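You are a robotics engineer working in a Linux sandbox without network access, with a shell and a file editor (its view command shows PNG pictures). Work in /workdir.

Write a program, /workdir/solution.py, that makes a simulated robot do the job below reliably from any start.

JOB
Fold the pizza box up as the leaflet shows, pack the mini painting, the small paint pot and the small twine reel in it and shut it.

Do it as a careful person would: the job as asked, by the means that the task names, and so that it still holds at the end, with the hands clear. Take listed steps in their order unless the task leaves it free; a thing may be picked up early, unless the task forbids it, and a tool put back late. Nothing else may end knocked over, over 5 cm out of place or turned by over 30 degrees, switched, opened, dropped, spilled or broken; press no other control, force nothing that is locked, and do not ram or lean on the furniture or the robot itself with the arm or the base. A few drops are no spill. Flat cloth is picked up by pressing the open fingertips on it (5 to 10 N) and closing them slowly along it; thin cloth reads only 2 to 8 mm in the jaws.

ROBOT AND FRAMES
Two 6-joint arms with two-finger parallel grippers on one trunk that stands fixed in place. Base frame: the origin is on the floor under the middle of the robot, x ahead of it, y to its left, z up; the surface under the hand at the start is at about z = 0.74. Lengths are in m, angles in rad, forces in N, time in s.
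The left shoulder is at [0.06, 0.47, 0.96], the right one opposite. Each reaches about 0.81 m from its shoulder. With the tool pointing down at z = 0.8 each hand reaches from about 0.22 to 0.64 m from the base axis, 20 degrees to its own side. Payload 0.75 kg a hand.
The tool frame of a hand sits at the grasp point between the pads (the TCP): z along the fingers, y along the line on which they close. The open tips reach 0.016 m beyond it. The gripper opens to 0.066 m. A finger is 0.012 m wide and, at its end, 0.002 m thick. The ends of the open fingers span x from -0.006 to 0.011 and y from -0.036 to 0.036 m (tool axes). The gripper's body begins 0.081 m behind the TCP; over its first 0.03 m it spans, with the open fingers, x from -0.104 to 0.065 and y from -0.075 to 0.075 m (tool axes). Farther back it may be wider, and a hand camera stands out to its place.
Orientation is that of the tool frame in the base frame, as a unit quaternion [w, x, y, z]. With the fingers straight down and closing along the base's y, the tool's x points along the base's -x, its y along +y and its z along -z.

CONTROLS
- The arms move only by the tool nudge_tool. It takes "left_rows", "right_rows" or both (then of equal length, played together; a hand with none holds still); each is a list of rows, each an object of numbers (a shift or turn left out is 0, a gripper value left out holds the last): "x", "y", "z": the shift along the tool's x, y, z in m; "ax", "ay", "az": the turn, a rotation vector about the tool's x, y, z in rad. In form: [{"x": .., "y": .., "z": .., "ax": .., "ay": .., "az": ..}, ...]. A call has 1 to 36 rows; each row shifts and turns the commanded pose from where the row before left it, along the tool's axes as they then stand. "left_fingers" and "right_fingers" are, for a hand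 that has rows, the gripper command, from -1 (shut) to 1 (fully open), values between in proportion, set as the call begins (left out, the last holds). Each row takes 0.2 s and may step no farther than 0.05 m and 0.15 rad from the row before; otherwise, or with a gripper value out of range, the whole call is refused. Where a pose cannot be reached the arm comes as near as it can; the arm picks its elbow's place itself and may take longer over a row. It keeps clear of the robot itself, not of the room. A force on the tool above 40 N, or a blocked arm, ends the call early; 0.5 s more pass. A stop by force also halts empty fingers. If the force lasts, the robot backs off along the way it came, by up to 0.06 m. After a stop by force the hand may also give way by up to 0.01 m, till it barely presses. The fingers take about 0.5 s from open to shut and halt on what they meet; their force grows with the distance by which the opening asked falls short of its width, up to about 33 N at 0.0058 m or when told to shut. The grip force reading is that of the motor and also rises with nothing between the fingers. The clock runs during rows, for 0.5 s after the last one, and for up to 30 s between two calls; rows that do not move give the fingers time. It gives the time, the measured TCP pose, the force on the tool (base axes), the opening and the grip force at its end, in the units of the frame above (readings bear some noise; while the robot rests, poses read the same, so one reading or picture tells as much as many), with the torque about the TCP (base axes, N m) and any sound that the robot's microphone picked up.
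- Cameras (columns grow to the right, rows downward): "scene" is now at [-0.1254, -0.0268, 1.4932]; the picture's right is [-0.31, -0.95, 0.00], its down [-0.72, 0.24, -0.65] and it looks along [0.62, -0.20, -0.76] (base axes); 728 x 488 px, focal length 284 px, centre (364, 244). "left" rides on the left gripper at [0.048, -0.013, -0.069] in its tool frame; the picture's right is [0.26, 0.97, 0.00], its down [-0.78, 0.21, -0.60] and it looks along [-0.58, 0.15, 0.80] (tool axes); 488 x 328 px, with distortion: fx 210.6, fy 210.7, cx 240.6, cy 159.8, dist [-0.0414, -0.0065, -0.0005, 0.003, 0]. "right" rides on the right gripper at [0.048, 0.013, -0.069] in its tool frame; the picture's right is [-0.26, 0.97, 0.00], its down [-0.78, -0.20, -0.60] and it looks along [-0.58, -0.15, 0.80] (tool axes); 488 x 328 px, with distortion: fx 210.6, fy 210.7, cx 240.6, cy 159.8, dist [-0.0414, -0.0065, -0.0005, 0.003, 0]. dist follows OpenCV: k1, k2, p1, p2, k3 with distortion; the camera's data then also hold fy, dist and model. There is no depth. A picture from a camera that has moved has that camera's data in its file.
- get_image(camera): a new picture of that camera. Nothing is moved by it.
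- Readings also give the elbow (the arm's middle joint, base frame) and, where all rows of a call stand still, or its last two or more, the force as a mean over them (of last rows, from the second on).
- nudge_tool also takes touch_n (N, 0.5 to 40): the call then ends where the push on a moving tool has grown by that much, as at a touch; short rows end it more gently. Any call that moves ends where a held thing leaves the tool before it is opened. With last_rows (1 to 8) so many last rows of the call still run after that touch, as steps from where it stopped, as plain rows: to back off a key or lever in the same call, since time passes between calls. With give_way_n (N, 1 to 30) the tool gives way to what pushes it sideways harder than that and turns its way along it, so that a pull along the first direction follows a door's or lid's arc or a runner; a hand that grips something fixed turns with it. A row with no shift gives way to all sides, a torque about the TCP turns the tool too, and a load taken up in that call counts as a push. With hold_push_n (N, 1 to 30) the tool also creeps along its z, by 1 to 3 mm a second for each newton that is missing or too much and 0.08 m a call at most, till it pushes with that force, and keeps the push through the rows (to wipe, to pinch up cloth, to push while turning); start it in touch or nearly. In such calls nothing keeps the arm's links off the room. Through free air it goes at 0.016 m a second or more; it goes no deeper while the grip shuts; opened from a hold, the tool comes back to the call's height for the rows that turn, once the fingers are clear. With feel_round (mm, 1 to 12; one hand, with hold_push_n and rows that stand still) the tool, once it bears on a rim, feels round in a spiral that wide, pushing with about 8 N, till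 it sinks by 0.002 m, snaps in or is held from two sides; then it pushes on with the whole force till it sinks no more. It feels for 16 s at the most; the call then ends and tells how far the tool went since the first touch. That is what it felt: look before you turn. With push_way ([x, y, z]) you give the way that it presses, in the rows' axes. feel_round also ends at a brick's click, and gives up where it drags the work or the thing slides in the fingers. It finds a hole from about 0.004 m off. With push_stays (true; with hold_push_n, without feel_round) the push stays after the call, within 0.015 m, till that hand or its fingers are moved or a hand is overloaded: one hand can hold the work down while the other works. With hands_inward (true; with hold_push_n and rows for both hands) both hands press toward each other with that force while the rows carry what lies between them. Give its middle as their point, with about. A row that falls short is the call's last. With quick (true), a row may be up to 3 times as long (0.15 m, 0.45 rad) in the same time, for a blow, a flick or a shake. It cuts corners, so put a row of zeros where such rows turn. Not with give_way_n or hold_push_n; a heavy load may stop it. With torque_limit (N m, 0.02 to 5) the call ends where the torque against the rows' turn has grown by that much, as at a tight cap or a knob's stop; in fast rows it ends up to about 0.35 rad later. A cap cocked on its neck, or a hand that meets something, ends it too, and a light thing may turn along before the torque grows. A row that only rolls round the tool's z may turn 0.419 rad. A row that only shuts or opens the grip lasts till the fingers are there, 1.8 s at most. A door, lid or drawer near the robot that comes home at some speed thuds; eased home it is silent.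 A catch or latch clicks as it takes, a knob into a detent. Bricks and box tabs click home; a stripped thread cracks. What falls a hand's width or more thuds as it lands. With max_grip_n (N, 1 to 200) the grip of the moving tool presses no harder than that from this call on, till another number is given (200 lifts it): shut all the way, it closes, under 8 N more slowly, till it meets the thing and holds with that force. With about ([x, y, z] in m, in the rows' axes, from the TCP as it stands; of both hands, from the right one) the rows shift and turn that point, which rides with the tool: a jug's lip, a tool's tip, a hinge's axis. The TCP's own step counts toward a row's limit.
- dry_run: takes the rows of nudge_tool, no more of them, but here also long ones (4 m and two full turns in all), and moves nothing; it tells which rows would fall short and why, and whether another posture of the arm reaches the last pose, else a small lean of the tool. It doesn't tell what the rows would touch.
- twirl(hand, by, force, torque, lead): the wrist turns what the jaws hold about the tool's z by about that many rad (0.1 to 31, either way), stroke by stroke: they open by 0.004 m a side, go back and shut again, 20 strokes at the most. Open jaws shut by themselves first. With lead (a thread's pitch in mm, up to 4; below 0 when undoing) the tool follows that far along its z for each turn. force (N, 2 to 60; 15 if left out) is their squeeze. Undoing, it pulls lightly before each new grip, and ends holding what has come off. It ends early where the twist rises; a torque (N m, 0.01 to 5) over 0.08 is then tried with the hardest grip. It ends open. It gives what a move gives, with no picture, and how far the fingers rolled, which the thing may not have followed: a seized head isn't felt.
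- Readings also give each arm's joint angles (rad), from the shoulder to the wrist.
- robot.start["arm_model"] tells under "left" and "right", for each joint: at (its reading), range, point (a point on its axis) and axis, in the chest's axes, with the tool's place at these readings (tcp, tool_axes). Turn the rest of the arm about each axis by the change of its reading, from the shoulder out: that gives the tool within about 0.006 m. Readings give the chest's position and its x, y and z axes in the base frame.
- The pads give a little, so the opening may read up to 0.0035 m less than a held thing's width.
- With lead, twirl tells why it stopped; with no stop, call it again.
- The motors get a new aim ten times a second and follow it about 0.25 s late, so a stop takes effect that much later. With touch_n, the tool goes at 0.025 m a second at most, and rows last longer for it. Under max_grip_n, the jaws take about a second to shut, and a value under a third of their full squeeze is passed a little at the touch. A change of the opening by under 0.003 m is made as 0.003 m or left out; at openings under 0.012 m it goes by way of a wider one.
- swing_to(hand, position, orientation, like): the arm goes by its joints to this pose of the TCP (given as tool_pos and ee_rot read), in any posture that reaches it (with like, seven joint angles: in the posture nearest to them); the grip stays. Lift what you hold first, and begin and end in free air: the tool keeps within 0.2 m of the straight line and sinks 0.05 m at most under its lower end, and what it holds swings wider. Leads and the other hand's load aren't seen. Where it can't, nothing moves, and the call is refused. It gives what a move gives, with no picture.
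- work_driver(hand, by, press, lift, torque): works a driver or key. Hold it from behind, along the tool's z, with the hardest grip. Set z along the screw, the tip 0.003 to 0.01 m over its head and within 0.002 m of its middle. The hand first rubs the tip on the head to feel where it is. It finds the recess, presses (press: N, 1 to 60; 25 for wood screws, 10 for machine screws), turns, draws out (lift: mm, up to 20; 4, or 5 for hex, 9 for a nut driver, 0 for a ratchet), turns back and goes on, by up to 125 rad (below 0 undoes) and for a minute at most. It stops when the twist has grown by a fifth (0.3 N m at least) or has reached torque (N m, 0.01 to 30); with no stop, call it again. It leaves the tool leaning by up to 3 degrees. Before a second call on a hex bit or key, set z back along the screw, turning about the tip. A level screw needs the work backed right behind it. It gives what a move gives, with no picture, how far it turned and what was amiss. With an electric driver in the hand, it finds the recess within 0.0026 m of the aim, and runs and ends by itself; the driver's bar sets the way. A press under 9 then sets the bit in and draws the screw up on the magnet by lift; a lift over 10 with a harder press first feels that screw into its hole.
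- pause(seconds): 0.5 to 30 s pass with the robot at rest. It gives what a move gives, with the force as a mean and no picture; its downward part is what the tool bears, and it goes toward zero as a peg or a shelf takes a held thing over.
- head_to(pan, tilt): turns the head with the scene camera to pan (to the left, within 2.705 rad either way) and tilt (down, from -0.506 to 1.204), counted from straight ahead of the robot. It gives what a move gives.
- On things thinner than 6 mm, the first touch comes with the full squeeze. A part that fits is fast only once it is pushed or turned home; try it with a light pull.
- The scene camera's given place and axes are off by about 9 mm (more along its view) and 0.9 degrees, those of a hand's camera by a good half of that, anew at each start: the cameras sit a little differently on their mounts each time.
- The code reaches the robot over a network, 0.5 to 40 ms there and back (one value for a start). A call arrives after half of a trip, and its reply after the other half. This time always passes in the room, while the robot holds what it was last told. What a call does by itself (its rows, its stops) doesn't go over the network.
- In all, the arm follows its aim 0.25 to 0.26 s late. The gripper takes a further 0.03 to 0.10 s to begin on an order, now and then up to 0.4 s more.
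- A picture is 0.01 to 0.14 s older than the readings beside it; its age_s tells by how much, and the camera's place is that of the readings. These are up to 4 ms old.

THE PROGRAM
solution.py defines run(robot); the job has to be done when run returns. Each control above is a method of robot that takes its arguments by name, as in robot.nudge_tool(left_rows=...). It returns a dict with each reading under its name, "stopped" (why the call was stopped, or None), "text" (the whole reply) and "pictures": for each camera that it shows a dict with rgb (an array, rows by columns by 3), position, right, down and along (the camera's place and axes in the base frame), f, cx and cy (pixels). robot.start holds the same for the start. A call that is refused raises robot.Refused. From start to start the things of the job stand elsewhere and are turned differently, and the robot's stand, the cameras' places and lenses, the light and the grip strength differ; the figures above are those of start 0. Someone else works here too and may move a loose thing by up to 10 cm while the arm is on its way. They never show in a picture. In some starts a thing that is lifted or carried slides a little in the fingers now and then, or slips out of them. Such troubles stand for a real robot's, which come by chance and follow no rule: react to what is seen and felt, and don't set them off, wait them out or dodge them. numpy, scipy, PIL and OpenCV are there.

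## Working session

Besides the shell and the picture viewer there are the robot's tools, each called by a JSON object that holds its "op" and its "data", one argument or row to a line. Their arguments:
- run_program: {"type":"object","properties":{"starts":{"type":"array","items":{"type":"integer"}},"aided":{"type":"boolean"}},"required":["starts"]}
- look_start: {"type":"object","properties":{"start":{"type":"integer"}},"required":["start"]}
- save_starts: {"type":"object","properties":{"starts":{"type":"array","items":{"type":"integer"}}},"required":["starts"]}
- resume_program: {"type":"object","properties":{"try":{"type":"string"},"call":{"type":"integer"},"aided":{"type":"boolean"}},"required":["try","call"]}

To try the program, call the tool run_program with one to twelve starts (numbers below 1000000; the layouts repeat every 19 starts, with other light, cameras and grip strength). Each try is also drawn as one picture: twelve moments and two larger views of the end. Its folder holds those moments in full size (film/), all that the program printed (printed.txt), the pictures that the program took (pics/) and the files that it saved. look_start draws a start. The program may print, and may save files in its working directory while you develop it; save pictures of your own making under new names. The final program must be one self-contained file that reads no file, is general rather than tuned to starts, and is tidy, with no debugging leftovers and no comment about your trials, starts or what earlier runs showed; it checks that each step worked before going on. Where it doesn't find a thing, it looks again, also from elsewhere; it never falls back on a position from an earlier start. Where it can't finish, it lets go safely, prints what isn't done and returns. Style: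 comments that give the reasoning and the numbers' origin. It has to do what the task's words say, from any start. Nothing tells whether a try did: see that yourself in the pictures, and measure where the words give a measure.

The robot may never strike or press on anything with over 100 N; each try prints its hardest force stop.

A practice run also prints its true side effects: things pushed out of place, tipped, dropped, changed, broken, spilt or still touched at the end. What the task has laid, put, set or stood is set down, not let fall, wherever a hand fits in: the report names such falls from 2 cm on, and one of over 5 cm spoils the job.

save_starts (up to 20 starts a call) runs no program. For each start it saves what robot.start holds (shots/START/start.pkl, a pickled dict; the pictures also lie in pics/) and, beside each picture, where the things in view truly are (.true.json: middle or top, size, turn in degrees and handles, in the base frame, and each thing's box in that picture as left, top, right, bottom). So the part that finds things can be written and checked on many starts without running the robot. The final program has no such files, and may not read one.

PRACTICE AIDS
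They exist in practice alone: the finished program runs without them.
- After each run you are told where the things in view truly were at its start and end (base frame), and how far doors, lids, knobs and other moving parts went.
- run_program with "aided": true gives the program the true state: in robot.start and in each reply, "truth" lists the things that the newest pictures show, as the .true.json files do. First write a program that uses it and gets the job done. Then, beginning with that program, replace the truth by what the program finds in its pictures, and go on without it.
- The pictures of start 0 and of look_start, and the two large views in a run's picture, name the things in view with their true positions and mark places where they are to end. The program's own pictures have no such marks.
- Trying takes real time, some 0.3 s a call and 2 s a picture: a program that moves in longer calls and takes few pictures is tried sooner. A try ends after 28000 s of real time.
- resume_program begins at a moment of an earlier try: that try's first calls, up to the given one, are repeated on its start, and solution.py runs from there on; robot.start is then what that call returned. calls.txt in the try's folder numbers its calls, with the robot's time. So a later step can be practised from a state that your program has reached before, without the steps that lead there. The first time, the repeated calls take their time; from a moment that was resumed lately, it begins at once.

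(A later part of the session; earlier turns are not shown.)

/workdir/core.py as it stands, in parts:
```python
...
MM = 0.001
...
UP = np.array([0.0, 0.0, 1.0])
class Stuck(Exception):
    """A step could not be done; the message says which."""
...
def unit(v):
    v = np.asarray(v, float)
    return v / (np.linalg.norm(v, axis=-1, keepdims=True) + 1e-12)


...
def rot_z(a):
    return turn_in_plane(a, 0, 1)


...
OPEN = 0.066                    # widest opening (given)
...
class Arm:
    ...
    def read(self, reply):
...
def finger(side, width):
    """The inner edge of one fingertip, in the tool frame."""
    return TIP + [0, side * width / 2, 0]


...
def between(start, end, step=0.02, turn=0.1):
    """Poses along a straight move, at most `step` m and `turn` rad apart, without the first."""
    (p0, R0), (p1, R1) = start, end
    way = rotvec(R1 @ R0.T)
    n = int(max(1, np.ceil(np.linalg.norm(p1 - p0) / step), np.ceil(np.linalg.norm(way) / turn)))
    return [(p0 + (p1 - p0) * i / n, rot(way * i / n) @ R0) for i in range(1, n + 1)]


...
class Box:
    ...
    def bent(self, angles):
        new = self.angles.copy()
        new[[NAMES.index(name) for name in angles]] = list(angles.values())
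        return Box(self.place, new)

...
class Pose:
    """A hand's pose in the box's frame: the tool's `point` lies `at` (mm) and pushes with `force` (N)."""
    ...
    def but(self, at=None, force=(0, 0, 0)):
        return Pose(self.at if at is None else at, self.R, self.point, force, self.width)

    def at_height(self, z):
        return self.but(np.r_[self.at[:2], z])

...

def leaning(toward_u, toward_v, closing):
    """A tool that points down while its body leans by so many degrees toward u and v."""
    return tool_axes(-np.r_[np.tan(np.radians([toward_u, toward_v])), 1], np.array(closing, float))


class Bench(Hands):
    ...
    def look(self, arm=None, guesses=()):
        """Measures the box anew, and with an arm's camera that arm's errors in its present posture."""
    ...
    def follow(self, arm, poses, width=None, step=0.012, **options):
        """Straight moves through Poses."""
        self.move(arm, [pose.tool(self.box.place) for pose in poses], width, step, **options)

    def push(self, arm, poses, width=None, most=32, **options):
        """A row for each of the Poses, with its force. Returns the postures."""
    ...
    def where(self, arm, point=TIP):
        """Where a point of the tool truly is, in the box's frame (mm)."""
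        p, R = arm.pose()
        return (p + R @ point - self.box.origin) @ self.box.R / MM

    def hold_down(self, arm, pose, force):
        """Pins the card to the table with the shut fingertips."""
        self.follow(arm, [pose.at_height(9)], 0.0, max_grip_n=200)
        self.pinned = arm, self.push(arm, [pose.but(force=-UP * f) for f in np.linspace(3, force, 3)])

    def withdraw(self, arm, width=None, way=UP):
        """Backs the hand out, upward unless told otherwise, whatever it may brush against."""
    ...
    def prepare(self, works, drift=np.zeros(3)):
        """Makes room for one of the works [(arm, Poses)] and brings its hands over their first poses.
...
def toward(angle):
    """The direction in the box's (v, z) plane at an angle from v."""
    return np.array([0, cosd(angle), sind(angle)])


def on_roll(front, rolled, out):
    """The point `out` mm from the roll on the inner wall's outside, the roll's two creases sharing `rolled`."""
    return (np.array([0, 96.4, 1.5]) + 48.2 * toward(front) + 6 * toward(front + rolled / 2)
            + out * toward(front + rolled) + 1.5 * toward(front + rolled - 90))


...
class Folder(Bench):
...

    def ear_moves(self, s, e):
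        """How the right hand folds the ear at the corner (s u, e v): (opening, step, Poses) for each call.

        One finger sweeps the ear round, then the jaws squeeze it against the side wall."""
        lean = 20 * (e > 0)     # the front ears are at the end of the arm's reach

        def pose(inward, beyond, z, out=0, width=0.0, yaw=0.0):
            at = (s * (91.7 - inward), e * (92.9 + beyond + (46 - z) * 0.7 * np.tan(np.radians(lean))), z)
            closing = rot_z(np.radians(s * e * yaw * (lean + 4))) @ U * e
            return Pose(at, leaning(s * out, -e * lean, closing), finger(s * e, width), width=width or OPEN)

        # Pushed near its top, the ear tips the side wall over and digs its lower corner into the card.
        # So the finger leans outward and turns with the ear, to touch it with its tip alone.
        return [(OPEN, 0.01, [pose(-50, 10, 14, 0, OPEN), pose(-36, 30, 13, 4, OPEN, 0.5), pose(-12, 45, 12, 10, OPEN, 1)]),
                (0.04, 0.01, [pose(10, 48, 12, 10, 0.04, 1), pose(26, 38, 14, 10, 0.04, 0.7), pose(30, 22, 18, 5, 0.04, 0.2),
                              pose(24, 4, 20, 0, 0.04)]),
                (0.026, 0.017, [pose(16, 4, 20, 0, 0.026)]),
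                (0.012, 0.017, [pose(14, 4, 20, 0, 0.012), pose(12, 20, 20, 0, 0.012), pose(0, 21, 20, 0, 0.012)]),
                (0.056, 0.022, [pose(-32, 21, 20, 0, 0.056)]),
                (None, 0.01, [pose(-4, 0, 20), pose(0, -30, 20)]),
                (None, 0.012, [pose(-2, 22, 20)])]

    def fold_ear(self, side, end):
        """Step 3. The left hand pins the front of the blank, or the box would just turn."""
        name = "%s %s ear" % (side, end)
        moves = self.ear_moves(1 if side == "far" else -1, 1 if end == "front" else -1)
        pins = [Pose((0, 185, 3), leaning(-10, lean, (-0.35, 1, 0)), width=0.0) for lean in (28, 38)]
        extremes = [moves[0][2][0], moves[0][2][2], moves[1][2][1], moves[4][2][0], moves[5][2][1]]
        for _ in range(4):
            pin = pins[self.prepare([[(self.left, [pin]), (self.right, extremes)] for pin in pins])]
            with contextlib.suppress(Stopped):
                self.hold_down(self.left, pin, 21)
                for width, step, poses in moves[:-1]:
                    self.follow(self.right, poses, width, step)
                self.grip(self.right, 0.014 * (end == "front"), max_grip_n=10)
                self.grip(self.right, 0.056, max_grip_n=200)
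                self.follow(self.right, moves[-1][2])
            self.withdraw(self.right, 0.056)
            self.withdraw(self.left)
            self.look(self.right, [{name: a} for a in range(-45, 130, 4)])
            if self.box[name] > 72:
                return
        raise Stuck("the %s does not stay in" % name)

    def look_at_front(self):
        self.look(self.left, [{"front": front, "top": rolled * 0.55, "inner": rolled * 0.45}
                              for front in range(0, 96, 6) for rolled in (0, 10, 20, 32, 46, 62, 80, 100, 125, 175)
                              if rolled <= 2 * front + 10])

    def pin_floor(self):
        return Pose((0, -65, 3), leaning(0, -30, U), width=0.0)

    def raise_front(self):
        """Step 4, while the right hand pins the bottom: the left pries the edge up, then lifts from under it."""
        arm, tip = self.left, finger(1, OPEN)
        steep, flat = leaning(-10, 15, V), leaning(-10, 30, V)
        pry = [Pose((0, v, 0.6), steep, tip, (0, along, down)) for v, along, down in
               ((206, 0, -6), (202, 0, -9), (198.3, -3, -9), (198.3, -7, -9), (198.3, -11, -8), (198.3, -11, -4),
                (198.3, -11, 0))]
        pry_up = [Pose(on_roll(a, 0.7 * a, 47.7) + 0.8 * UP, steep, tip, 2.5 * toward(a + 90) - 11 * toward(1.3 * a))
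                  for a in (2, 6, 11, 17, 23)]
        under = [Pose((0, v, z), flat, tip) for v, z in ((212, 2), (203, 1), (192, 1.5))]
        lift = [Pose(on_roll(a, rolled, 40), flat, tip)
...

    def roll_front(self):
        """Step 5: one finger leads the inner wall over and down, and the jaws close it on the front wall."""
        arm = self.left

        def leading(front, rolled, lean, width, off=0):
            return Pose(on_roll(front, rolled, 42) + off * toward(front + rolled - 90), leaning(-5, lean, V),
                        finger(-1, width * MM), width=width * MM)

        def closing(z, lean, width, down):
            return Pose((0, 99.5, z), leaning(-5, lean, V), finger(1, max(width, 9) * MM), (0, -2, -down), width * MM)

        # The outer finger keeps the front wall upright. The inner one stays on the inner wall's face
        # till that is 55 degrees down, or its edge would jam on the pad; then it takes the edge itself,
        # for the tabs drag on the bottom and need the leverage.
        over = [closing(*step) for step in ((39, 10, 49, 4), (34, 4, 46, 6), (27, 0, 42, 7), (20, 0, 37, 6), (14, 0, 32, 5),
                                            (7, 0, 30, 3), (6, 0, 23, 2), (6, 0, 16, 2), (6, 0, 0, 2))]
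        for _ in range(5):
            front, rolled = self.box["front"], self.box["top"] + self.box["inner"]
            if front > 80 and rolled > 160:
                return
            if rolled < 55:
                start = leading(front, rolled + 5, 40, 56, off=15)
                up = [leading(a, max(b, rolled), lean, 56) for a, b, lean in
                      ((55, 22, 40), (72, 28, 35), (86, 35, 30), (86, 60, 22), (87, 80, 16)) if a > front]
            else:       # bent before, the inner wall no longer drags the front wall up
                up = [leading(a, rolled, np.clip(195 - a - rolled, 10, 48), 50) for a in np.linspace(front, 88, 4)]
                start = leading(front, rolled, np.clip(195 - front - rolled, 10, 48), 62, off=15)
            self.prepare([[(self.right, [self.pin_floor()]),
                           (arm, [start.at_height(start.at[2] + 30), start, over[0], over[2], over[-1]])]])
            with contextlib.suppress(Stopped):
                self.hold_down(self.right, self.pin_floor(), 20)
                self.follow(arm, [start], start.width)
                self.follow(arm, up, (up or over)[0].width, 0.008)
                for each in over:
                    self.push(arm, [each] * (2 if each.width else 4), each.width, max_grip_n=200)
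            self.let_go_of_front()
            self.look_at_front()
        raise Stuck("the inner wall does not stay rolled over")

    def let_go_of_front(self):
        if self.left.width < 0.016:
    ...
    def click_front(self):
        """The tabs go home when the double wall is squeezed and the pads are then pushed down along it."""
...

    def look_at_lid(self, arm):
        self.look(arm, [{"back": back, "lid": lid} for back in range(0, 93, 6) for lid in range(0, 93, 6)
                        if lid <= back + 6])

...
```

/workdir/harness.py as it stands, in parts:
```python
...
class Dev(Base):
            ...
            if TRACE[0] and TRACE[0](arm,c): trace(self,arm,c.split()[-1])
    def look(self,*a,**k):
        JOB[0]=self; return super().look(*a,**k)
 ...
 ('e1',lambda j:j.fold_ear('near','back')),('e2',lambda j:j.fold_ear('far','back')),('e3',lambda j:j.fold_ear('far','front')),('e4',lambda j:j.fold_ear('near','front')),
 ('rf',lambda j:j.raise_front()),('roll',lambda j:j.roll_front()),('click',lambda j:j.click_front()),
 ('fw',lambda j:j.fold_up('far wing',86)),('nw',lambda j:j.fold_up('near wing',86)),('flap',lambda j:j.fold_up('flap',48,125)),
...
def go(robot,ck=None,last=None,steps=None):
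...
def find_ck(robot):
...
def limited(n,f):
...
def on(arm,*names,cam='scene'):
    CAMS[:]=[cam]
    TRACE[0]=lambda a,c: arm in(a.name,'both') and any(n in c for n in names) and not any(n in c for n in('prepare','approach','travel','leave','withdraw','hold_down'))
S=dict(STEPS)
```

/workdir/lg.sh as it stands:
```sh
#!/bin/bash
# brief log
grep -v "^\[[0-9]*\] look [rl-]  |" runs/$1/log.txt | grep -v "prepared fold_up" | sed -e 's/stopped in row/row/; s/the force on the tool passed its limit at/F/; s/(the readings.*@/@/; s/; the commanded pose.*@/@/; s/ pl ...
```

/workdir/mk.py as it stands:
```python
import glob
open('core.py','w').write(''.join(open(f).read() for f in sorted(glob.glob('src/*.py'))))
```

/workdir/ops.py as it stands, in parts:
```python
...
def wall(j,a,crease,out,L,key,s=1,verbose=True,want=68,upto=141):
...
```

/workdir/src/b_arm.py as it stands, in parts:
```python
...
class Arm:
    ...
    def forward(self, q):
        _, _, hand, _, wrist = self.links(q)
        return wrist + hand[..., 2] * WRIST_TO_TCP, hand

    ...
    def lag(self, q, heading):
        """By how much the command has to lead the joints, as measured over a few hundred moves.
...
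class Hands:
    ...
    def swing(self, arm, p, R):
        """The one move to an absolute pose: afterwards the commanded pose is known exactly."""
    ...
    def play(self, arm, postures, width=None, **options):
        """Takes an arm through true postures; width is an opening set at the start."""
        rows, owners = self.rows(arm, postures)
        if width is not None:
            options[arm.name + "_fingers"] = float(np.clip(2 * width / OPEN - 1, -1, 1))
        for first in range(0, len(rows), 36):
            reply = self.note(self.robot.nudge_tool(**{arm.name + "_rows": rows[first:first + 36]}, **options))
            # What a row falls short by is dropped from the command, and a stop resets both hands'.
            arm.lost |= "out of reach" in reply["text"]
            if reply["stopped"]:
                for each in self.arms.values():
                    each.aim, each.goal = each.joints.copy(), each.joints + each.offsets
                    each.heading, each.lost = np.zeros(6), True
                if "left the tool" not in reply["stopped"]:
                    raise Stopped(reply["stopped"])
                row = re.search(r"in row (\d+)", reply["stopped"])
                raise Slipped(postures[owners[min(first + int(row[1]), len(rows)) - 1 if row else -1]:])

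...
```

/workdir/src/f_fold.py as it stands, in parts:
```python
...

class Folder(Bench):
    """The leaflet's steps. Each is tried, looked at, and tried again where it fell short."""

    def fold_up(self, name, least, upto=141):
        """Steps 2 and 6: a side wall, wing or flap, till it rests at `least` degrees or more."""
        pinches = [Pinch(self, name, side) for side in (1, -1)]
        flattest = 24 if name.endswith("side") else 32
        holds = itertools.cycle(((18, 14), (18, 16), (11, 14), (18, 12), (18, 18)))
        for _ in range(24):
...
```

```bash
cd /workdir && python3 - <<'E'
s=open('src/e_job.py').read()
s=s.replace('''def leaning(toward_u''','''def blended(poses, step):
    """The Poses after the first, with more of them in between, so that they lie `step` m apart at most."""
    path = []
    for a, b in zip(poses, poses[1:]):
        end = b.at + (a.R @ a.point - b.R @ b.point) / MM      # where a's point is when the tool is at b
        steps = between((a.at * MM, a.R), (end * MM, b.R), step)
        for k, (_, R) in enumerate(steps, 1):
            at, point, force = (x + (y - x) * k / len(steps) for x, y in ((a.at, b.at), (a.point, b.point), (a.force, b.force)))
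            path.append(Pose(at, R, point, force, b.width))
    return path


def leaning(toward_u''')
s=s.replace('''        end = b.at + (a.R @ a.point - b.R @ b.point) / MM      # where a's point is when the tool is at b
        steps = between((a.at * MM, a.R), (end * MM, b.R), step)
''','''        steps = between((a.at * MM, a.R), (b.at * MM, b.R), step)
''')
open('src/e_job.py','w').write(s)
s=open('src/f_fold.py').read()
a=s.index('    def ear_moves(self, s, e):'); b=s.index('    def look_at_front')
s=s[:a]+'''    def fold_ear(self, side, end):
        """Step 3: one finger sweeps the ear round, then the jaws squeeze it against the side wall.

        The left hand pins the front of the blank, or the box would just turn."""
        name, arm = "%s %s ear" % (side, end), self.right
        s, e = 1 if side == "far" else -1, 1 if end == "front" else -1
        lean = 20 * (e > 0)     # the front ears are at the end of the arm's reach

        def pose(inward, beyond, z, width, out=0, yaw=0.0, force=0):
            """The outer fingertip, counted from the ear's crease; it pushes square to the ear."""
            at = (s * (91.7 - inward), e * (92.9 + beyond + (46 - z) * 0.7 * np.tan(np.radians(lean))), z)
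            closing = rot_z(np.radians(s * e * yaw * (lean + 4))) @ U * e
            return Pose(at, leaning(s * out, -e * lean, closing), finger(s * e, width * MM),
                        force * unit([-s * beyond, -e * inward, 0]), width * MM)

        # Pushed near its top, the ear tips the side wall over and digs its lower corner into the card.
        # So the finger leans outward and turns with the ear, to touch it with its tip alone.
        behind = [pose(-50, 10, 14, 66), pose(-36, 30, 13, 66, 4, 0.5), pose(-14, 45, 12, 66, 10, 1)]
        sweep = [pose(-14, 45, 12, 40, 10, 1, 1), pose(10, 48, 12, 40, 10, 1, 4), pose(26, 38, 14, 40, 10, 0.7, 5),
                 pose(30, 22, 18, 40, 5, 0.2, 6), pose(24, 4, 20, 40, force=6)]
        # Nearly shut, the jaws come out past the ear's face, so that the inner finger gets behind it.
        round_it = [([pose(16, 4, 20, 26)], 0.017),
                    ([pose(14, 4, 20, 12), pose(12, 20, 20, 12), pose(0, 21, 20, 12)], 0.017),
                    ([pose(-32, 21, 20, 56)], 0.022), ([pose(-32, 0, 20, 56), pose(-28, -30, 20, 56)], 0.01)]
        pins = [Pose((0, 185, 3), leaning(-10, lean, (-0.35, 1, 0)), width=0.0) for lean in (28, 38)]
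        extremes = [behind[0], behind[2], sweep[2], round_it[2][0][0], round_it[3][0][1]]
        for _ in range(5):
            pin = pins[self.prepare([[(self.left, [pin]), (arm, extremes)] for pin in pins])]
            with contextlib.suppress(Stopped):
                self.hold_down(self.left, pin, 21)
                self.follow(arm, behind, OPEN, 0.01)
                self.push(arm, blended(sweep, 0.007) + sweep[-1:], 0.04)
                for poses, step in round_it:
                    self.follow(arm, poses, poses[0].width, step)
                self.grip(arm, 0.014 * (end == "front"), max_grip_n=10)
                self.grip(arm, 0.056, max_grip_n=200)
                self.follow(arm, [pose(-30, 22, 20, 56)])
            self.withdraw(arm, 0.056)
            self.withdraw(self.left)
            self.look(arm, [{name: a} for a in range(-45, 130, 4)])
            if self.box[name] > 72:
                return
        raise Stuck("the %s does not stay in" % name)

'''+s[b:]
a=s.index('    def roll_front(self):'); b=s.index('    def look_at_lid')
s=s[:a]+'''    def roll_front(self):
        """Step 5: one finger leads the inner wall over and down, and the jaws close it on the front wall."""
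        arm = self.left

        def leading(front, rolled, out, lean, width, off=0):
            return Pose(on_roll(front, rolled, out) + off * toward(front + rolled - 90), leaning(-5, lean, V),
                        finger(-1, width * MM), width=width * MM)

        def closing(z, lean, width, down):
            return Pose((0, 99.5, z), leaning(-5, lean, V), finger(1, max(width, 9) * MM), (0, -2, -down), width * MM)

        # The outer finger keeps the front wall upright. The inner one stays on the inner wall's face
        # till that is 55 degrees down, or its edge would jam on the pad; then it takes the edge itself,
        # for the tabs drag on the bottom and need the leverage.
        over = [closing(*step) for step in ((40, 10, 44, 6), (36, 4, 40, 8), (28, 0, 34, 8), (20, 0, 28, 8), (12, 0, 27, 6),
                                            (8, 0, 24, 3), (8, 0, 16, 2), (8, 0, 0, 2))]
        for _ in range(6):
            front, rolled = self.box["front"], self.box["top"] + self.box["inner"]
            if front > 80 and rolled > 160:
                if self.heard.count("click") >= 2:
                    return
                start, up, rest = closing(24, 0, 30, 0), [], over[-2:]
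            elif rolled < 55:
                start, rest = leading(front, rolled + 5, 42, 40, 56, off=15), over
                up = [leading(a, max(b, rolled), 42, lean, 56) for a, b, lean in
                      ((55, 22, 40), (72, 28, 35), (86, 35, 30), (86, 60, 22), (87, 80, 16)) if a > front]
            else:       # once it has been bent, the inner wall no longer drags the front wall up
                start, rest = leading(front, rolled, 36, np.clip(195 - front - rolled, 10, 48), 60, off=15), over
                up = [leading(a, rolled, 35, np.clip(195 - a - rolled, 10, 48), 45) for a in np.linspace(front, 88, 4)]
            self.prepare([[(self.right, [self.pin_floor()]),
                           (arm, [start.at_height(start.at[2] + 30), start, over[0], over[2], over[-1]])]])
            with contextlib.suppress(Stopped):
                self.hold_down(self.right, self.pin_floor(), 20)
                self.follow(arm, [start], start.width)
                self.follow(arm, up or [start], (up or [start])[0].width, 0.008)
                for each in rest:
                    self.push(arm, [each] * (2 if each.width else 4), each.width, max_grip_n=200)
                if arm.width < 0.013:
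                    self.click_home()
            self.let_go_of_front()
            self.look_at_front()
        raise Stuck("the inner wall does not click home")

    def click_home(self):
        """The tabs go into their slots when the pads, squeezing the double wall, are pushed down along it."""
        arm = self.left
        for u, grip in ((0, 20), (0, 17), (0, 24), (25, 24), (-25, 24), (0, 30)):
            astride = Pose((u, 93.5, 24), leaning(-5, 0, V), width=0.016)
            self.follow(arm, [astride, astride], astride.width, 0.006)
            self.grip(arm, 0.0, max_grip_n=grip)
            self.grip(arm, 0.0)
            for force, rows in ((16, 3), (30, 3), (8, 2)):
                self.push(arm, [astride.but(astride.at - 12 * UP, -UP * force)] * rows, most=36)
            if self.heard.count("click") >= 2:
                return

    def let_go_of_front(self):
        if self.left.width < 0.013:
            self.withdraw(self.left, 0.03)
        else:       # the inner wall will spring back: make room for it
            with contextlib.suppress(Stopped):
                self.follow(self.left, [Pose((0, 76, max(20, self.where(self.left)[2])), leaning(-5, 0, V))], OPEN)
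            self.withdraw(self.left, OPEN)
        self.withdraw(self.right)

'''+s[b:]
open('src/f_fold.py','w').write(s)
s=open('harness.py').read()
s=s.replace(",('click',lambda j:j.click_front())","")
open('harness.py','w').write(s)
E
python3 mk.py
cat > solution.py <<'E'
import sys; sys.path.insert(0,'/workdir')
from harness import *
def run(robot):
    ck=find_ck(robot).split('ck_')[1]
    if ck=='rf': on('left','roll_front','click_home'); steps=[('roll',limited(2,S['roll']))]
    if ck=='e3': on('right','fold_ear'); steps=[('e4',limited(1,S['e4']))]
    go(robot,steps=[(ck,None)]+steps)
E
grep -n "finger(s \* e, width)" -B3 -A12 old/../core.py | head -5
```

```text
(no output)
```

{"op": "resume_program", "data": {
  "try": "076_start13",
  "call": 520,
  "aided": true
}}

```text
start 13: the program ran to its end; ended at 868 s after 96 calls; force stops 0; side effects: none; picture: runs/083_start13/film.png
truly, at the start (base frame, m): pizza box middle [0.385, -0.135, 0.741], turned 176.0 degrees; mini painting middle [0.361, 0.185, 0.752], turned 99.0 degrees; pizza box inside top [0.385, -0.137, 0.743], turned 176.0 degrees; small paint pot middle [0.45, 0.2, 0.754], turned 99.0 degrees; small twine reel middle [0.527, 0.213, 0.754], turned 99.0 degrees; pizza box right side middle [0.27, -0.127, 0.741], turned to 0.0 degrees (shut 90.0, open 0.0); pizza box front wall middle [0.393, -0.014, 0.741], turned to -0.0 degrees (shut 90.0, open 0.0); pizza box right front ear middle [0.278, -0.005, 0.741], turned to -0.0 degrees (shut 90.0, open 0.0); pizza box right back ear middle [0.262, -0.247, 0.741], turned to 0.0 degrees (shut 90.0, open 0.0); pizza box back wall middle [0.377, -0.255, 0.741], turned to -0.0 degrees (shut 90.0, open 0.0); kit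 tray middle [0.44, 0.198, 0.745], turned 99.0 degrees; pizza box wall top middle [0.395, 0.013, 0.741], turned to -0.0 degrees (shut 90.0, open 0.0); pizza box left side middle [0.501, -0.143, 0.741], turned to 0.0 degrees (shut 90.0, open 0.0); pizza box inner wall middle [0.397, 0.04, 0.741], turned to 0.0 degrees (shut 90.0, open 0.0); pizza box left front ear middle [0.509, -0.02, 0.741], turned to -0.0 degrees (shut 90.0, open 0.0); pizza box left back ear middle [0.493, -0.262, 0.741], turned to 0.0 degrees (shut 90.0, open 0.0)
truly, at the end (base frame, m): pizza box middle [0.342, -0.129, 0.741], turned 174.0 degrees; mini painting middle [0.361, 0.185, 0.752], turned 99.0 degrees; pizza box inside top [0.342, -0.131, 0.743], turned 174.0 degrees; small paint pot middle [0.45, 0.2, 0.754], turned 99.0 degrees; pizza box wall top middle [0.352, -0.036, 0.79], turned to 79.8 degrees (shut 90.0, open 0.0); pizza box inner wall middle [0.352, -0.04, 0.767], turned to 99.2 degrees (shut 90.0, open 0.0); pizza box front wall middle [0.352, -0.033, 0.766], turned to 89.5 degrees (shut 90.0, open 0.0); pizza box left back ear middle [0.397, -0.227, 0.766], turned to 93.1 degrees (shut 90.0, open 0.0); pizza box right back ear middle [0.268, -0.214, 0.766], turned to 91.6 degrees (shut 90.0, open 0.0); pizza box right front ear middle [0.29, -0.03, 0.766], turned to 89.6 degrees (shut 90.0, open 0.0); pizza box back wall middle [0.329, -0.249, 0.742], turned to 0.1 degrees (shut 90.0, open 0.0); pizza box left side middle [0.434, -0.139, 0.766], turned to 88.8 degrees (shut 90.0, open 0.0); pizza box right side middle [0.251, -0.119, 0.766], turned to 88.8 degrees (shut 90.0, open 0.0); pizza box lid middle [0.317, -0.364, 0.742], turned to -0.1 degrees (shut 90.0,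 open 0.0); pizza box left lid wing middle [0.422, -0.378, 0.742], turned to 0.1 degrees (shut 90.0, open 0.0); pizza box right lid wing middle [0.212, -0.356, 0.742], turned to 0.2 degrees (shut 90.0, open 0.0)
truly, parts that move: pizza box right side turns from 90 (shut) to 0 (open) degrees: 0 at the start, 0 to 90.2 on the way, 88.8 at the end; pizza box front wall turns from 90 (shut) to 0 (open) degrees: -0 at the start, -0 to 91.3 on the way, 89.5 at the end; pizza box right front ear turns from 90 (shut) to 0 (open) degrees: -0 at the start, -0 to 103.9 on the way, 89.6 at the end; pizza box right back ear turns from 90 (shut) to 0 (open) degrees: 0 at the start, 0 to 91.7 on the way, 91.6 at the end; pizza box back wall turns from 90 (shut) to 0 (open) degrees: -0 at the start, -0 to 0.5 on the way, 0.1 at the end; pizza box wall top turns from 90 (shut) to 0 (open) degrees: -0 at the start, -0 to 97.6 on the way, 79.8 at the end; pizza box left side turns from 90 (shut) to 0 (open) degrees: 0 at the start, 0 to 90.3 on the way, 88.8 at the end; pizza box inner wall turns from 90 (shut) to 0 (open) degrees: 0 at the start, 0 to 111.1 on the way, 99.2 at the end
FAILED in roll Stuck('enough') 
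[616] end fS=89 nS=89 fFE=89 nFE=90 fBE=93 nBE=92 F=90 T=80 I=99 [ 342. -129.   -6.]
```

{"op": "resume_program", "data": {
  "try": "076_start3",
  "call": 413,
  "aided": true
}}

```text
start 3: the program ran to its end; ended at 656 s after 44 calls; force stops 0; side effects: none; picture: runs/084_start3/film.png
truly, at the start (base frame, m): pizza box middle [0.418, -0.153, 0.741], turned -171.0 degrees; mini painting middle [0.332, 0.159, 0.752], turned 97.0 degrees; pizza box inside top [0.418, -0.154, 0.743], turned -171.0 degrees; small paint pot middle [0.421, 0.169, 0.754], turned 97.0 degrees; small twine reel middle [0.499, 0.178, 0.754], turned 97.0 degrees; pizza box right front ear middle [0.285, -0.05, 0.741], turned to -0.0 degrees (shut 90.0, open 0.0); pizza box right side middle [0.304, -0.171, 0.741], turned to 0.0 degrees (shut 90.0, open 0.0); pizza box front wall middle [0.399, -0.033, 0.741], turned to -0.0 degrees (shut 90.0, open 0.0); pizza box wall top middle [0.395, -0.006, 0.741], turned to -0.0 degrees (shut 90.0, open 0.0); pizza box inner wall middle [0.391, 0.02, 0.741], turned to 0.0 degrees (shut 90.0, open 0.0); pizza box left front ear middle [0.513, -0.014, 0.741], turned to -0.0 degrees (shut 90.0, open 0.0); pizza box left side middle [0.532, -0.135, 0.741], turned to 0.0 degrees (shut 90.0, open 0.0); pizza box right back ear middle [0.322, -0.289, 0.741], turned to 0.0 degrees (shut 90.0, open 0.0); pizza box back wall middle [0.437, -0.272, 0.741], turned to -0.0 degrees (shut 90.0, open 0.0); pizza box left back ear middle [0.551, -0.254, 0.741], turned to 0.0 degrees (shut 90.0, open 0.0); kit tray middle [0.411, 0.168, 0.745], turned 97.0 degrees
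truly, at the end (base frame, m): pizza box middle [0.445, -0.144, 0.741], turned -179.0 degrees; mini painting middle [0.332, 0.159, 0.752], turned 97.0 degrees; pizza box inside top [0.445, -0.146, 0.743], turned -179.0 degrees; small paint pot middle [0.421, 0.169, 0.754], turned 97.0 degrees; small twine reel middle [0.499, 0.178, 0.754], turned 97.0 degrees; pizza box right front ear middle [0.376, -0.053, 0.771], turned to 91.3 degrees (shut 90.0, open 0.0); pizza box inner wall middle [0.442, 0.031, 0.741], turned to 0.1 degrees (shut 90.0, open 0.0); pizza box wall top middle [0.443, 0.004, 0.742], turned to -0.1 degrees (shut 90.0, open 0.0); pizza box front wall middle [0.443, -0.023, 0.742], turned to 0.0 degrees (shut 90.0, open 0.0); pizza box right side middle [0.349, -0.146, 0.765], turned to 78.3 degrees (shut 90.0, open 0.0); pizza box left front ear middle [0.507, -0.049, 0.767], turned to 88.3 degrees (shut 90.0, open 0.0); kit tray middle [0.411, 0.168, 0.745], turned 97.0 degrees; pizza box right back ear middle [0.377, -0.237, 0.77], turned to 92.4 degrees (shut 90.0, open 0.0); pizza box left side middle [0.538, -0.142, 0.766], turned to 86.7 degrees (shut 90.0, open 0.0); pizza box back wall middle [0.448, -0.265, 0.741], turned to 0.0 degrees (shut 90.0, open 0.0); pizza box left back ear middle [0.513, -0.236, 0.767], turned to 90.4 degrees (shut 90.0, open 0.0)
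truly, parts that move: pizza box right front ear turns from 90 (shut) to 0 (open) degrees: -0 at the start, -13.5 to 163.8 on the way, 91.3 at the end; pizza box right side turns from 90 (shut) to 0 (open) degrees: 0 at the start, 0 to 84.9 on the way, 78.3 at the end; pizza box front wall turns from 90 (shut) to 0 (open) degrees: -0 at the start, -0 to 0.2 on the way, 0 at the end; pizza box wall top turns from 90 (shut) to 0 (open) degrees: -0 at the start, -0.2 to -0 on the way, -0.1 at the end; pizza box inner wall turns from 90 (shut) to 0 (open) degrees: 0 at the start, 0 to 0.2 on the way, 0.1 at the end; pizza box left front ear turns from 90 (shut) to 0 (open) degrees: -0 at the start, -0 to 88.4 on the way, 88.3 at the end; pizza box left side turns from 90 (shut) to 0 (open) degrees: 0 at the start, 0 to 89.1 on the way, 86.7 at the end; pizza box right back ear turns from 90 (shut) to 0 (open) degrees: 0 at the start, 0 to 92.5 on the way, 92.4 at the end
FAILED in e4 Stuck('enough') 
[457] end fS=87 nS=78 fFE=88 nFE=91 fBE=90 nBE=92 [ 445. -144.    1.]
```

```bash
cd /workdir; for d in $(ls runs | tail -2); do echo $d;  ./lg.sh $d 170; done
```

```text
083_start13
from 076_start13/ck_rf
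[520] shift clamp [91.6 0. 28. ] from [ 424. -147. -6.] to [ 336. -124. -4.]
[531] look - I=6(+4) | at [ 336. -124. -4.] share 0.95
[534] look r F=34(-4) I=6(+5) | at [ 337. -124. -4.] share 0.94
[538] look l I=6(+4) | at [ 337. -123. -4.] share 0.89
[539] prepared roll_front: 0 rooms [11.8] box 42.5
 [542] roll_front:1624 l [ 3. 222. 23.] [ -0. 179. 58.] miss [-0. 1. -0.] w56 F [-4. 3. 4.] g0 | box [-1. -2. 0.] z0
 [544] roll_front:1625 l [ 3. 111. 52.] [ 2. 57. 67.] miss [2. 3. 2.] w56 F [-5. 10. 4.] g0 | nS=81 fFE=110 nFE=103 F=91 T=54 I=14 box [-1. -2. 0.] z0
 [546] roll_front:1627 l [ 2. 100. 43.] [ 2. 57. 51.] miss [2. 1. 3.] w44 F [-4. 9. 8.] g0 | nS=87 fFE=104 T=76 box [-1. -2. 0.] z0
 [548] roll_front:1627 l [ 2. 98. 43.] [ 2. 58. 46.] miss [ 2. -1. 7.] w40 F [-4. 10. 12.] g2 | I=24 box [-1. -2. 0.] z0
 [550] roll_front:1627 l [ -3. 100. 25.] [-3. 66. 25.] miss [-3. 0. -3.] w34 F [-3. 8. 6.] g2 | fS=90 nS=90 fFE=91 nFE=91 T=96 I=38 box [-1. -2. 0.] z0
 [552] roll_front:1627 l [-5. 99. 14.] [-5. 72. 14.] miss [-5. -0. -6.] w27 F [1. 3. 6.] g3 | T=98 I=55 box [-1. -3. 0.] z0
 [554] roll_front:1627 l [-5. 99. 12.] [-5. 72. 12.] miss [-5. -1. 0.] w27 F [-5. 8. 7.] g3 | box [-1. -3. 0.] z0
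 [556] roll_front:1627 l [-5. 98. 11.] [-5. 73. 11.] miss [-5. -2. 3.] w25 F [-4. 8. 9.] g7 | I=59 box [-1. -3. 0.] z0
 [558] roll_front:1627 l [-4. 98. 11.] [-4. 77. 12.] miss [-4. -4. 3.] w21 F [ 7. -9. -2.] g28 | F=89 T=91 I=70 box [-1. -3. 0.] z0
 [560] roll_front:1627 l [-4. 99. 12.] [-4. 80. 12.] miss [-4. -5. 4.] w18 F [ 7. -8. 3.] g26 | T=82 I=83 box [-1. -3. 0.] z0
 [562] let_go_of_front:1652 l [ -4. 110. 18.] [-3. 44. 17.] miss [-3. 1. -3.] w66 F [-8. 14. 1.] g0 | fS=86 F=73 T=55 I=40 box [-0. -3. 0.] z0
[567] look l nS=85(-3) F=49 T=52 I=43(+3) | at [ 338. -124. -4.] share 0.95
[570] look r T=50(-4) I=44(+4) | at [ 338. -124. -4.] share 0.94
[574] look l T=50(-4) I=45(+6) | at [ 338. -124. -4.] share 0.94
[575] prepared roll_front: 0 rooms [11.4] box 44.0
 [578] roll_front:1624 l [ 2. 147. 34.] [ -2. 107. 78.] miss [-2. -2. 0.] w60 F [-2. 2. 4.] g0 | box [-2. -2. 0.] z0
 [580] roll_front:1625 l [ 0. 106. 43.] [-0. 61. 52.] miss [-0. 2. -2.] w45 F [-6. 10. 2.] g0 | F=82 T=61 I=42 box [-2. -2. 0.] z0
 [582] roll_front:1627 l [ -2. 103. 36.] [-3. 58. 43.] miss [-2. 2. -4.] w45 F [-4. 11. 3.] g1 | F=85 T=65 I=46 box [-2. -2. 0.] z0
 [584] roll_front:1627 l [ -5. 101. 30.] [-5. 60. 33.] miss [-4. 1. -6.] w40 F [-5. 11. 2.] g1 | F=88 T=71 I=53 box [-2. -2. 0.] z0
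 [586] roll_front:1627 l [-4. 99. 24.] [-4. 66. 23.] miss [-4. 0. -5.] w33 F [-7. 13. 5.] g2 | F=90 T=80 I=60 box [-2. -2. 0.] z0
 [588] roll_front:1627 l [ -4. 100. 17.] [-4. 72. 16.] miss [-4. 0. -3.] w28 F [ 1. 0. -2.] g2 | F=88 T=88 I=64 box [-2. -2. 0.] z0
 [590] roll_front:1627 l [ -6. 100. 3.] [-6. 74. 3.] miss [-6. 0. -9.] w26 F [-1. 2. 6.] g1 | T=91 I=68 box [-2. -2. 0.] z0
 [592] STOPPED row 2 (left hand): the held thing left the tool@ roll_front:1627
 [594] roll_front:1627 l [ 3. 97. 11.] [ 2. 73. 11.] miss [ 2. -2. 3.] w25 F [ 9. -11. -9.] g4 | T=80 I=79 box [ 4. -5. -2.] z1
 [596] roll_front:1627 l [ 3. 97. 12.] [ 3. 79. 12.] miss [ 3. -3. 4.] w18 F [ 8. -12. -6.] g9 | I=88 box [ 4. -5. -2.] z1
 [598] roll_front:1627 l [ 3. 96. 13.] [ 3. 88. 13.] miss [ 3. -3. 5.] w8 F [ 9. -10. -6.] g32 | T=71 I=109 box [ 5. -5. -2.] z0
 [600] click_home:1639 l [ 4. 99. 36.] [ 4. 83. 36.] miss [ 4. -3. 12.] w16 F [ 1. -2. -4.] g0 | T=70 box [ 5. -5. -2.] z0
 [602] click_home:1640 l [ 5. 96. 38.] [ 5. 88. 38.] miss [ 5. -1. 14.] w8 F [ 3. -3. 1.] g20 | I=111 box [ 5. -5. -2.] z1
 [604] click_home:1641 l [ 6. 96. 38.] [ 6. 88. 38.] miss [ 5. -1. 14.] w8 F [ 4. -3. -0.] g20 | box [ 5. -5. -2.] z1
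 [606] heard: click, click @ roll_front:1629 click_home:1643
 [606] click_home:1643 l [ 7. 97. 26.] [ 7. 88. 26.] miss [ 7. -1. 14.] w9 F [ 2. -3. 23.] g19 | T=80 I=100 box [ 5. -5. -2.] z0
 [608] click_home:1643 l [ 6. 97. 21.] [ 6. 88. 22.] miss [ 6. -1. 10.] w9 F [ 7. -10. 22.] g18 | box [ 5. -5. -2.] z0
 [610] click_home:1643 l [ 6. 97. 21.] [ 6. 88. 21.] miss [ 5. -1. 9.] w9 F [-1. 2. 5.] g17 | box [ 5. -5. -2.] z0
[615] look l F=88 T=68(-12)!! I=59(-40)!! | at [ 345. -127. -6.] share 0.90
FAILED in roll Stuck('enough') 
[616] end fS=89 nS=89 fFE=89 nFE=90 fBE=93 nBE=92 F=90 T=80 I=99 [ 342. -129. -6.]
084_start3
from 076_start3/ck_e3
[413] shift clamp [91.6 0. 28. ] from [ 349. -181. -17.] to [ 440. -148. 0.]
[424] look - fS=82(-5) | at [ 440. -148. 0.] share 0.97
[432] prepared fold_ear: 0 rooms [12.4 5.9] box 9.7
 [435] fold_ear:1535 r [-46. 120. 14.] [-106. 147. 14.] miss [-0. 1. 1.] w66 F [-3. -5. 3.] g0 | nFE=-8 box [7. 3. 1.] z1
 [437] fold_ear:1536 r [-12. 82. 19.] [-52. 84. 20.] miss [ 16. -20. -0.] w40 F [ 7. 8. -4.] g0 | nS=85 nFE=146 box [7. 3. 1.] z0
 [439] fold_ear:1538 r [-51. 106. 21.] [-76. 106. 21.] miss [-1. 2. 1.] w26 F [ 5. 8. -4.] g0 | nS=69 box [7. 3. 1.] z0
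 [441] fold_ear:1538 r [-80. 121. 21.] [-92. 121. 21.] miss [-0. 1. 1.] w12 F [ 7. 9. -4.] g0 | nS=67 nFE=108 box [7. 3. 1.] z0
 [443] fold_ear:1538 r [-67. 120. 19.] [-124. 120. 19.] miss [ 0. -0. -1.] w56 F [ 6. 8. -5.] g0 | nS=69 nFE=106 box [7. 3. 1.] z0
 [445] fold_ear:1538 r [-64. 69. 19.] [-120. 69. 19.] miss [ 0. -1. -1.] w56 F [ 6. 6. -5.] g0 | nS=72 nFE=140 box [7. 3. 1.] z0
 [447] fold_ear:1539 r [-83. 68. 20.] [-98. 68. 20.] miss [ 1. -2. -0.] w15 F [ 2. 2. -4.] g0 | nS=81 nFE=164 box [7. 3. 1.] z1
 [449] fold_ear:1540 r [-62. 67. 20.] [-119. 67. 20.] miss [ 1. -2. -0.] w56 F [ 2. 2. -4.] g0 | nFE=144 box [7. 3. 1.] z0
 [451] fold_ear:1541 r [-66. 121. 21.] [-122. 121. 21.] miss [-0. -1. 1.] w56 F [-4. -6. 2.] g0 | nS=78 nFE=102 box [7. 3. 1.] z0
[456] look r nFE=89 | at [ 439. -147. 0.] share 0.96
FAILED in e4 Stuck('enough') 
[457] end fS=87 nS=78 fFE=88 nFE=91 fBE=90 nBE=92 [ 445. -144. 1.]
```

```bash
cd /workdir && python3 - <<'E'
s=open('src/b_arm.py').read()
s=s.replace("each.aim, each.goal = each.joints.copy(), each.joints + each.offsets","each.aim, each.goal = each.joints + each.lag(each.joints, 0), each.joints + each.offsets")
open('src/b_arm.py','w').write(s)
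s=open('src/f_fold.py').read()
a=s.index('        over = [closing(*step)'); b=s.index('    def click_home')
s=s[:a]+'''        over = [closing(*step) for step in ((40, 10, 44, 6), (36, 4, 40, 8), (28, 0, 34, 8), (20, 0, 28, 8), (12, 0, 28, 7))]
        for _ in range(7):
            front, rolled = self.box["front"], min(self.box["top"] + self.box["inner"], 115)
            if rolled < 55:
                start = leading(front, rolled + 5, 42, 40, 56, off=15)
                up = [leading(max(a, front), max(b, rolled), 42, lean, 56) for a, b, lean in
                      ((55, 22, 40), (72, 28, 35), (86, 35, 30), (86, 60, 22), (87, 80, 16))]
            else:       # once it has been bent, the inner wall no longer drags the front wall up
                start = leading(front, rolled, 36, np.clip(195 - front - rolled, 10, 48), 60, off=15)
                up = [leading(a, rolled, 35, np.clip(195 - a - rolled, 10, 48), 45) for a in np.linspace(front, 88, 4)]
            self.prepare([[(self.right, [self.pin_floor()]),
                           (arm, [start.at_height(start.at[2] + 30), start, over[0], over[2], closing(5, 0, 9, 0)])]])
            with contextlib.suppress(Stopped):
                self.hold_down(self.right, self.pin_floor(), 20)
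                self.follow(arm, [start], start.width)
                self.follow(arm, up, up[0].width, 0.008)
                for each in over:
                    self.push(arm, [each] * 2, each.width, max_grip_n=200)
                for width in (27, 23, 23):
                    for each in (closing(4.5, 0, width, 8), closing(5, 0, 19, 0), closing(6, 0, 0, -1)):
                        self.push(arm, [each] * (2 if each.width else 4), each.width)
                    if not DOUBLE_WALL < arm.width < 0.024:
                        break
                if arm.width < DOUBLE_WALL:
                    self.click_home()
            self.let_go_of_front()
            if self.heard.count("click") >= 2:
                self.box = self.box.bent({"front": 90, "top": 81, "inner": 98, "far side": 89, "near side": 89,
                                          "far front ear": 90, "near front ear": 90})
                return
            self.look_at_front()
        raise Stuck("the inner wall does not click home")

'''+s[b:]
s=s.replace("if self.left.width < 0.013:","if self.left.width < DOUBLE_WALL:")
s=s.replace('''class Folder(Bench):''','''DOUBLE_WALL = 0.013     # the jaws read 8 mm on the rolled front wall


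class Folder(Bench):''')
open('src/f_fold.py','w').write(s)
s=open('harness.py').read()
s=s.replace('''    def look(self,*a,**k):''','''    def swing(self,arm,p,R):
        if arm.lost: print('   resync',arm.name[0],np.round((arm.pose()[0]-arm.forward(arm.goal)[0])*1e3))
        return super().swing(arm,p,R)
    def look(self,*a,**k):''')
open('harness.py','w').write(s)
E
python3 mk.py
cat > solution.py <<'E'
import sys; sys.path.insert(0,'/workdir')
from harness import *
def run(robot): go(robot)
E
```

```text
(no output)
```

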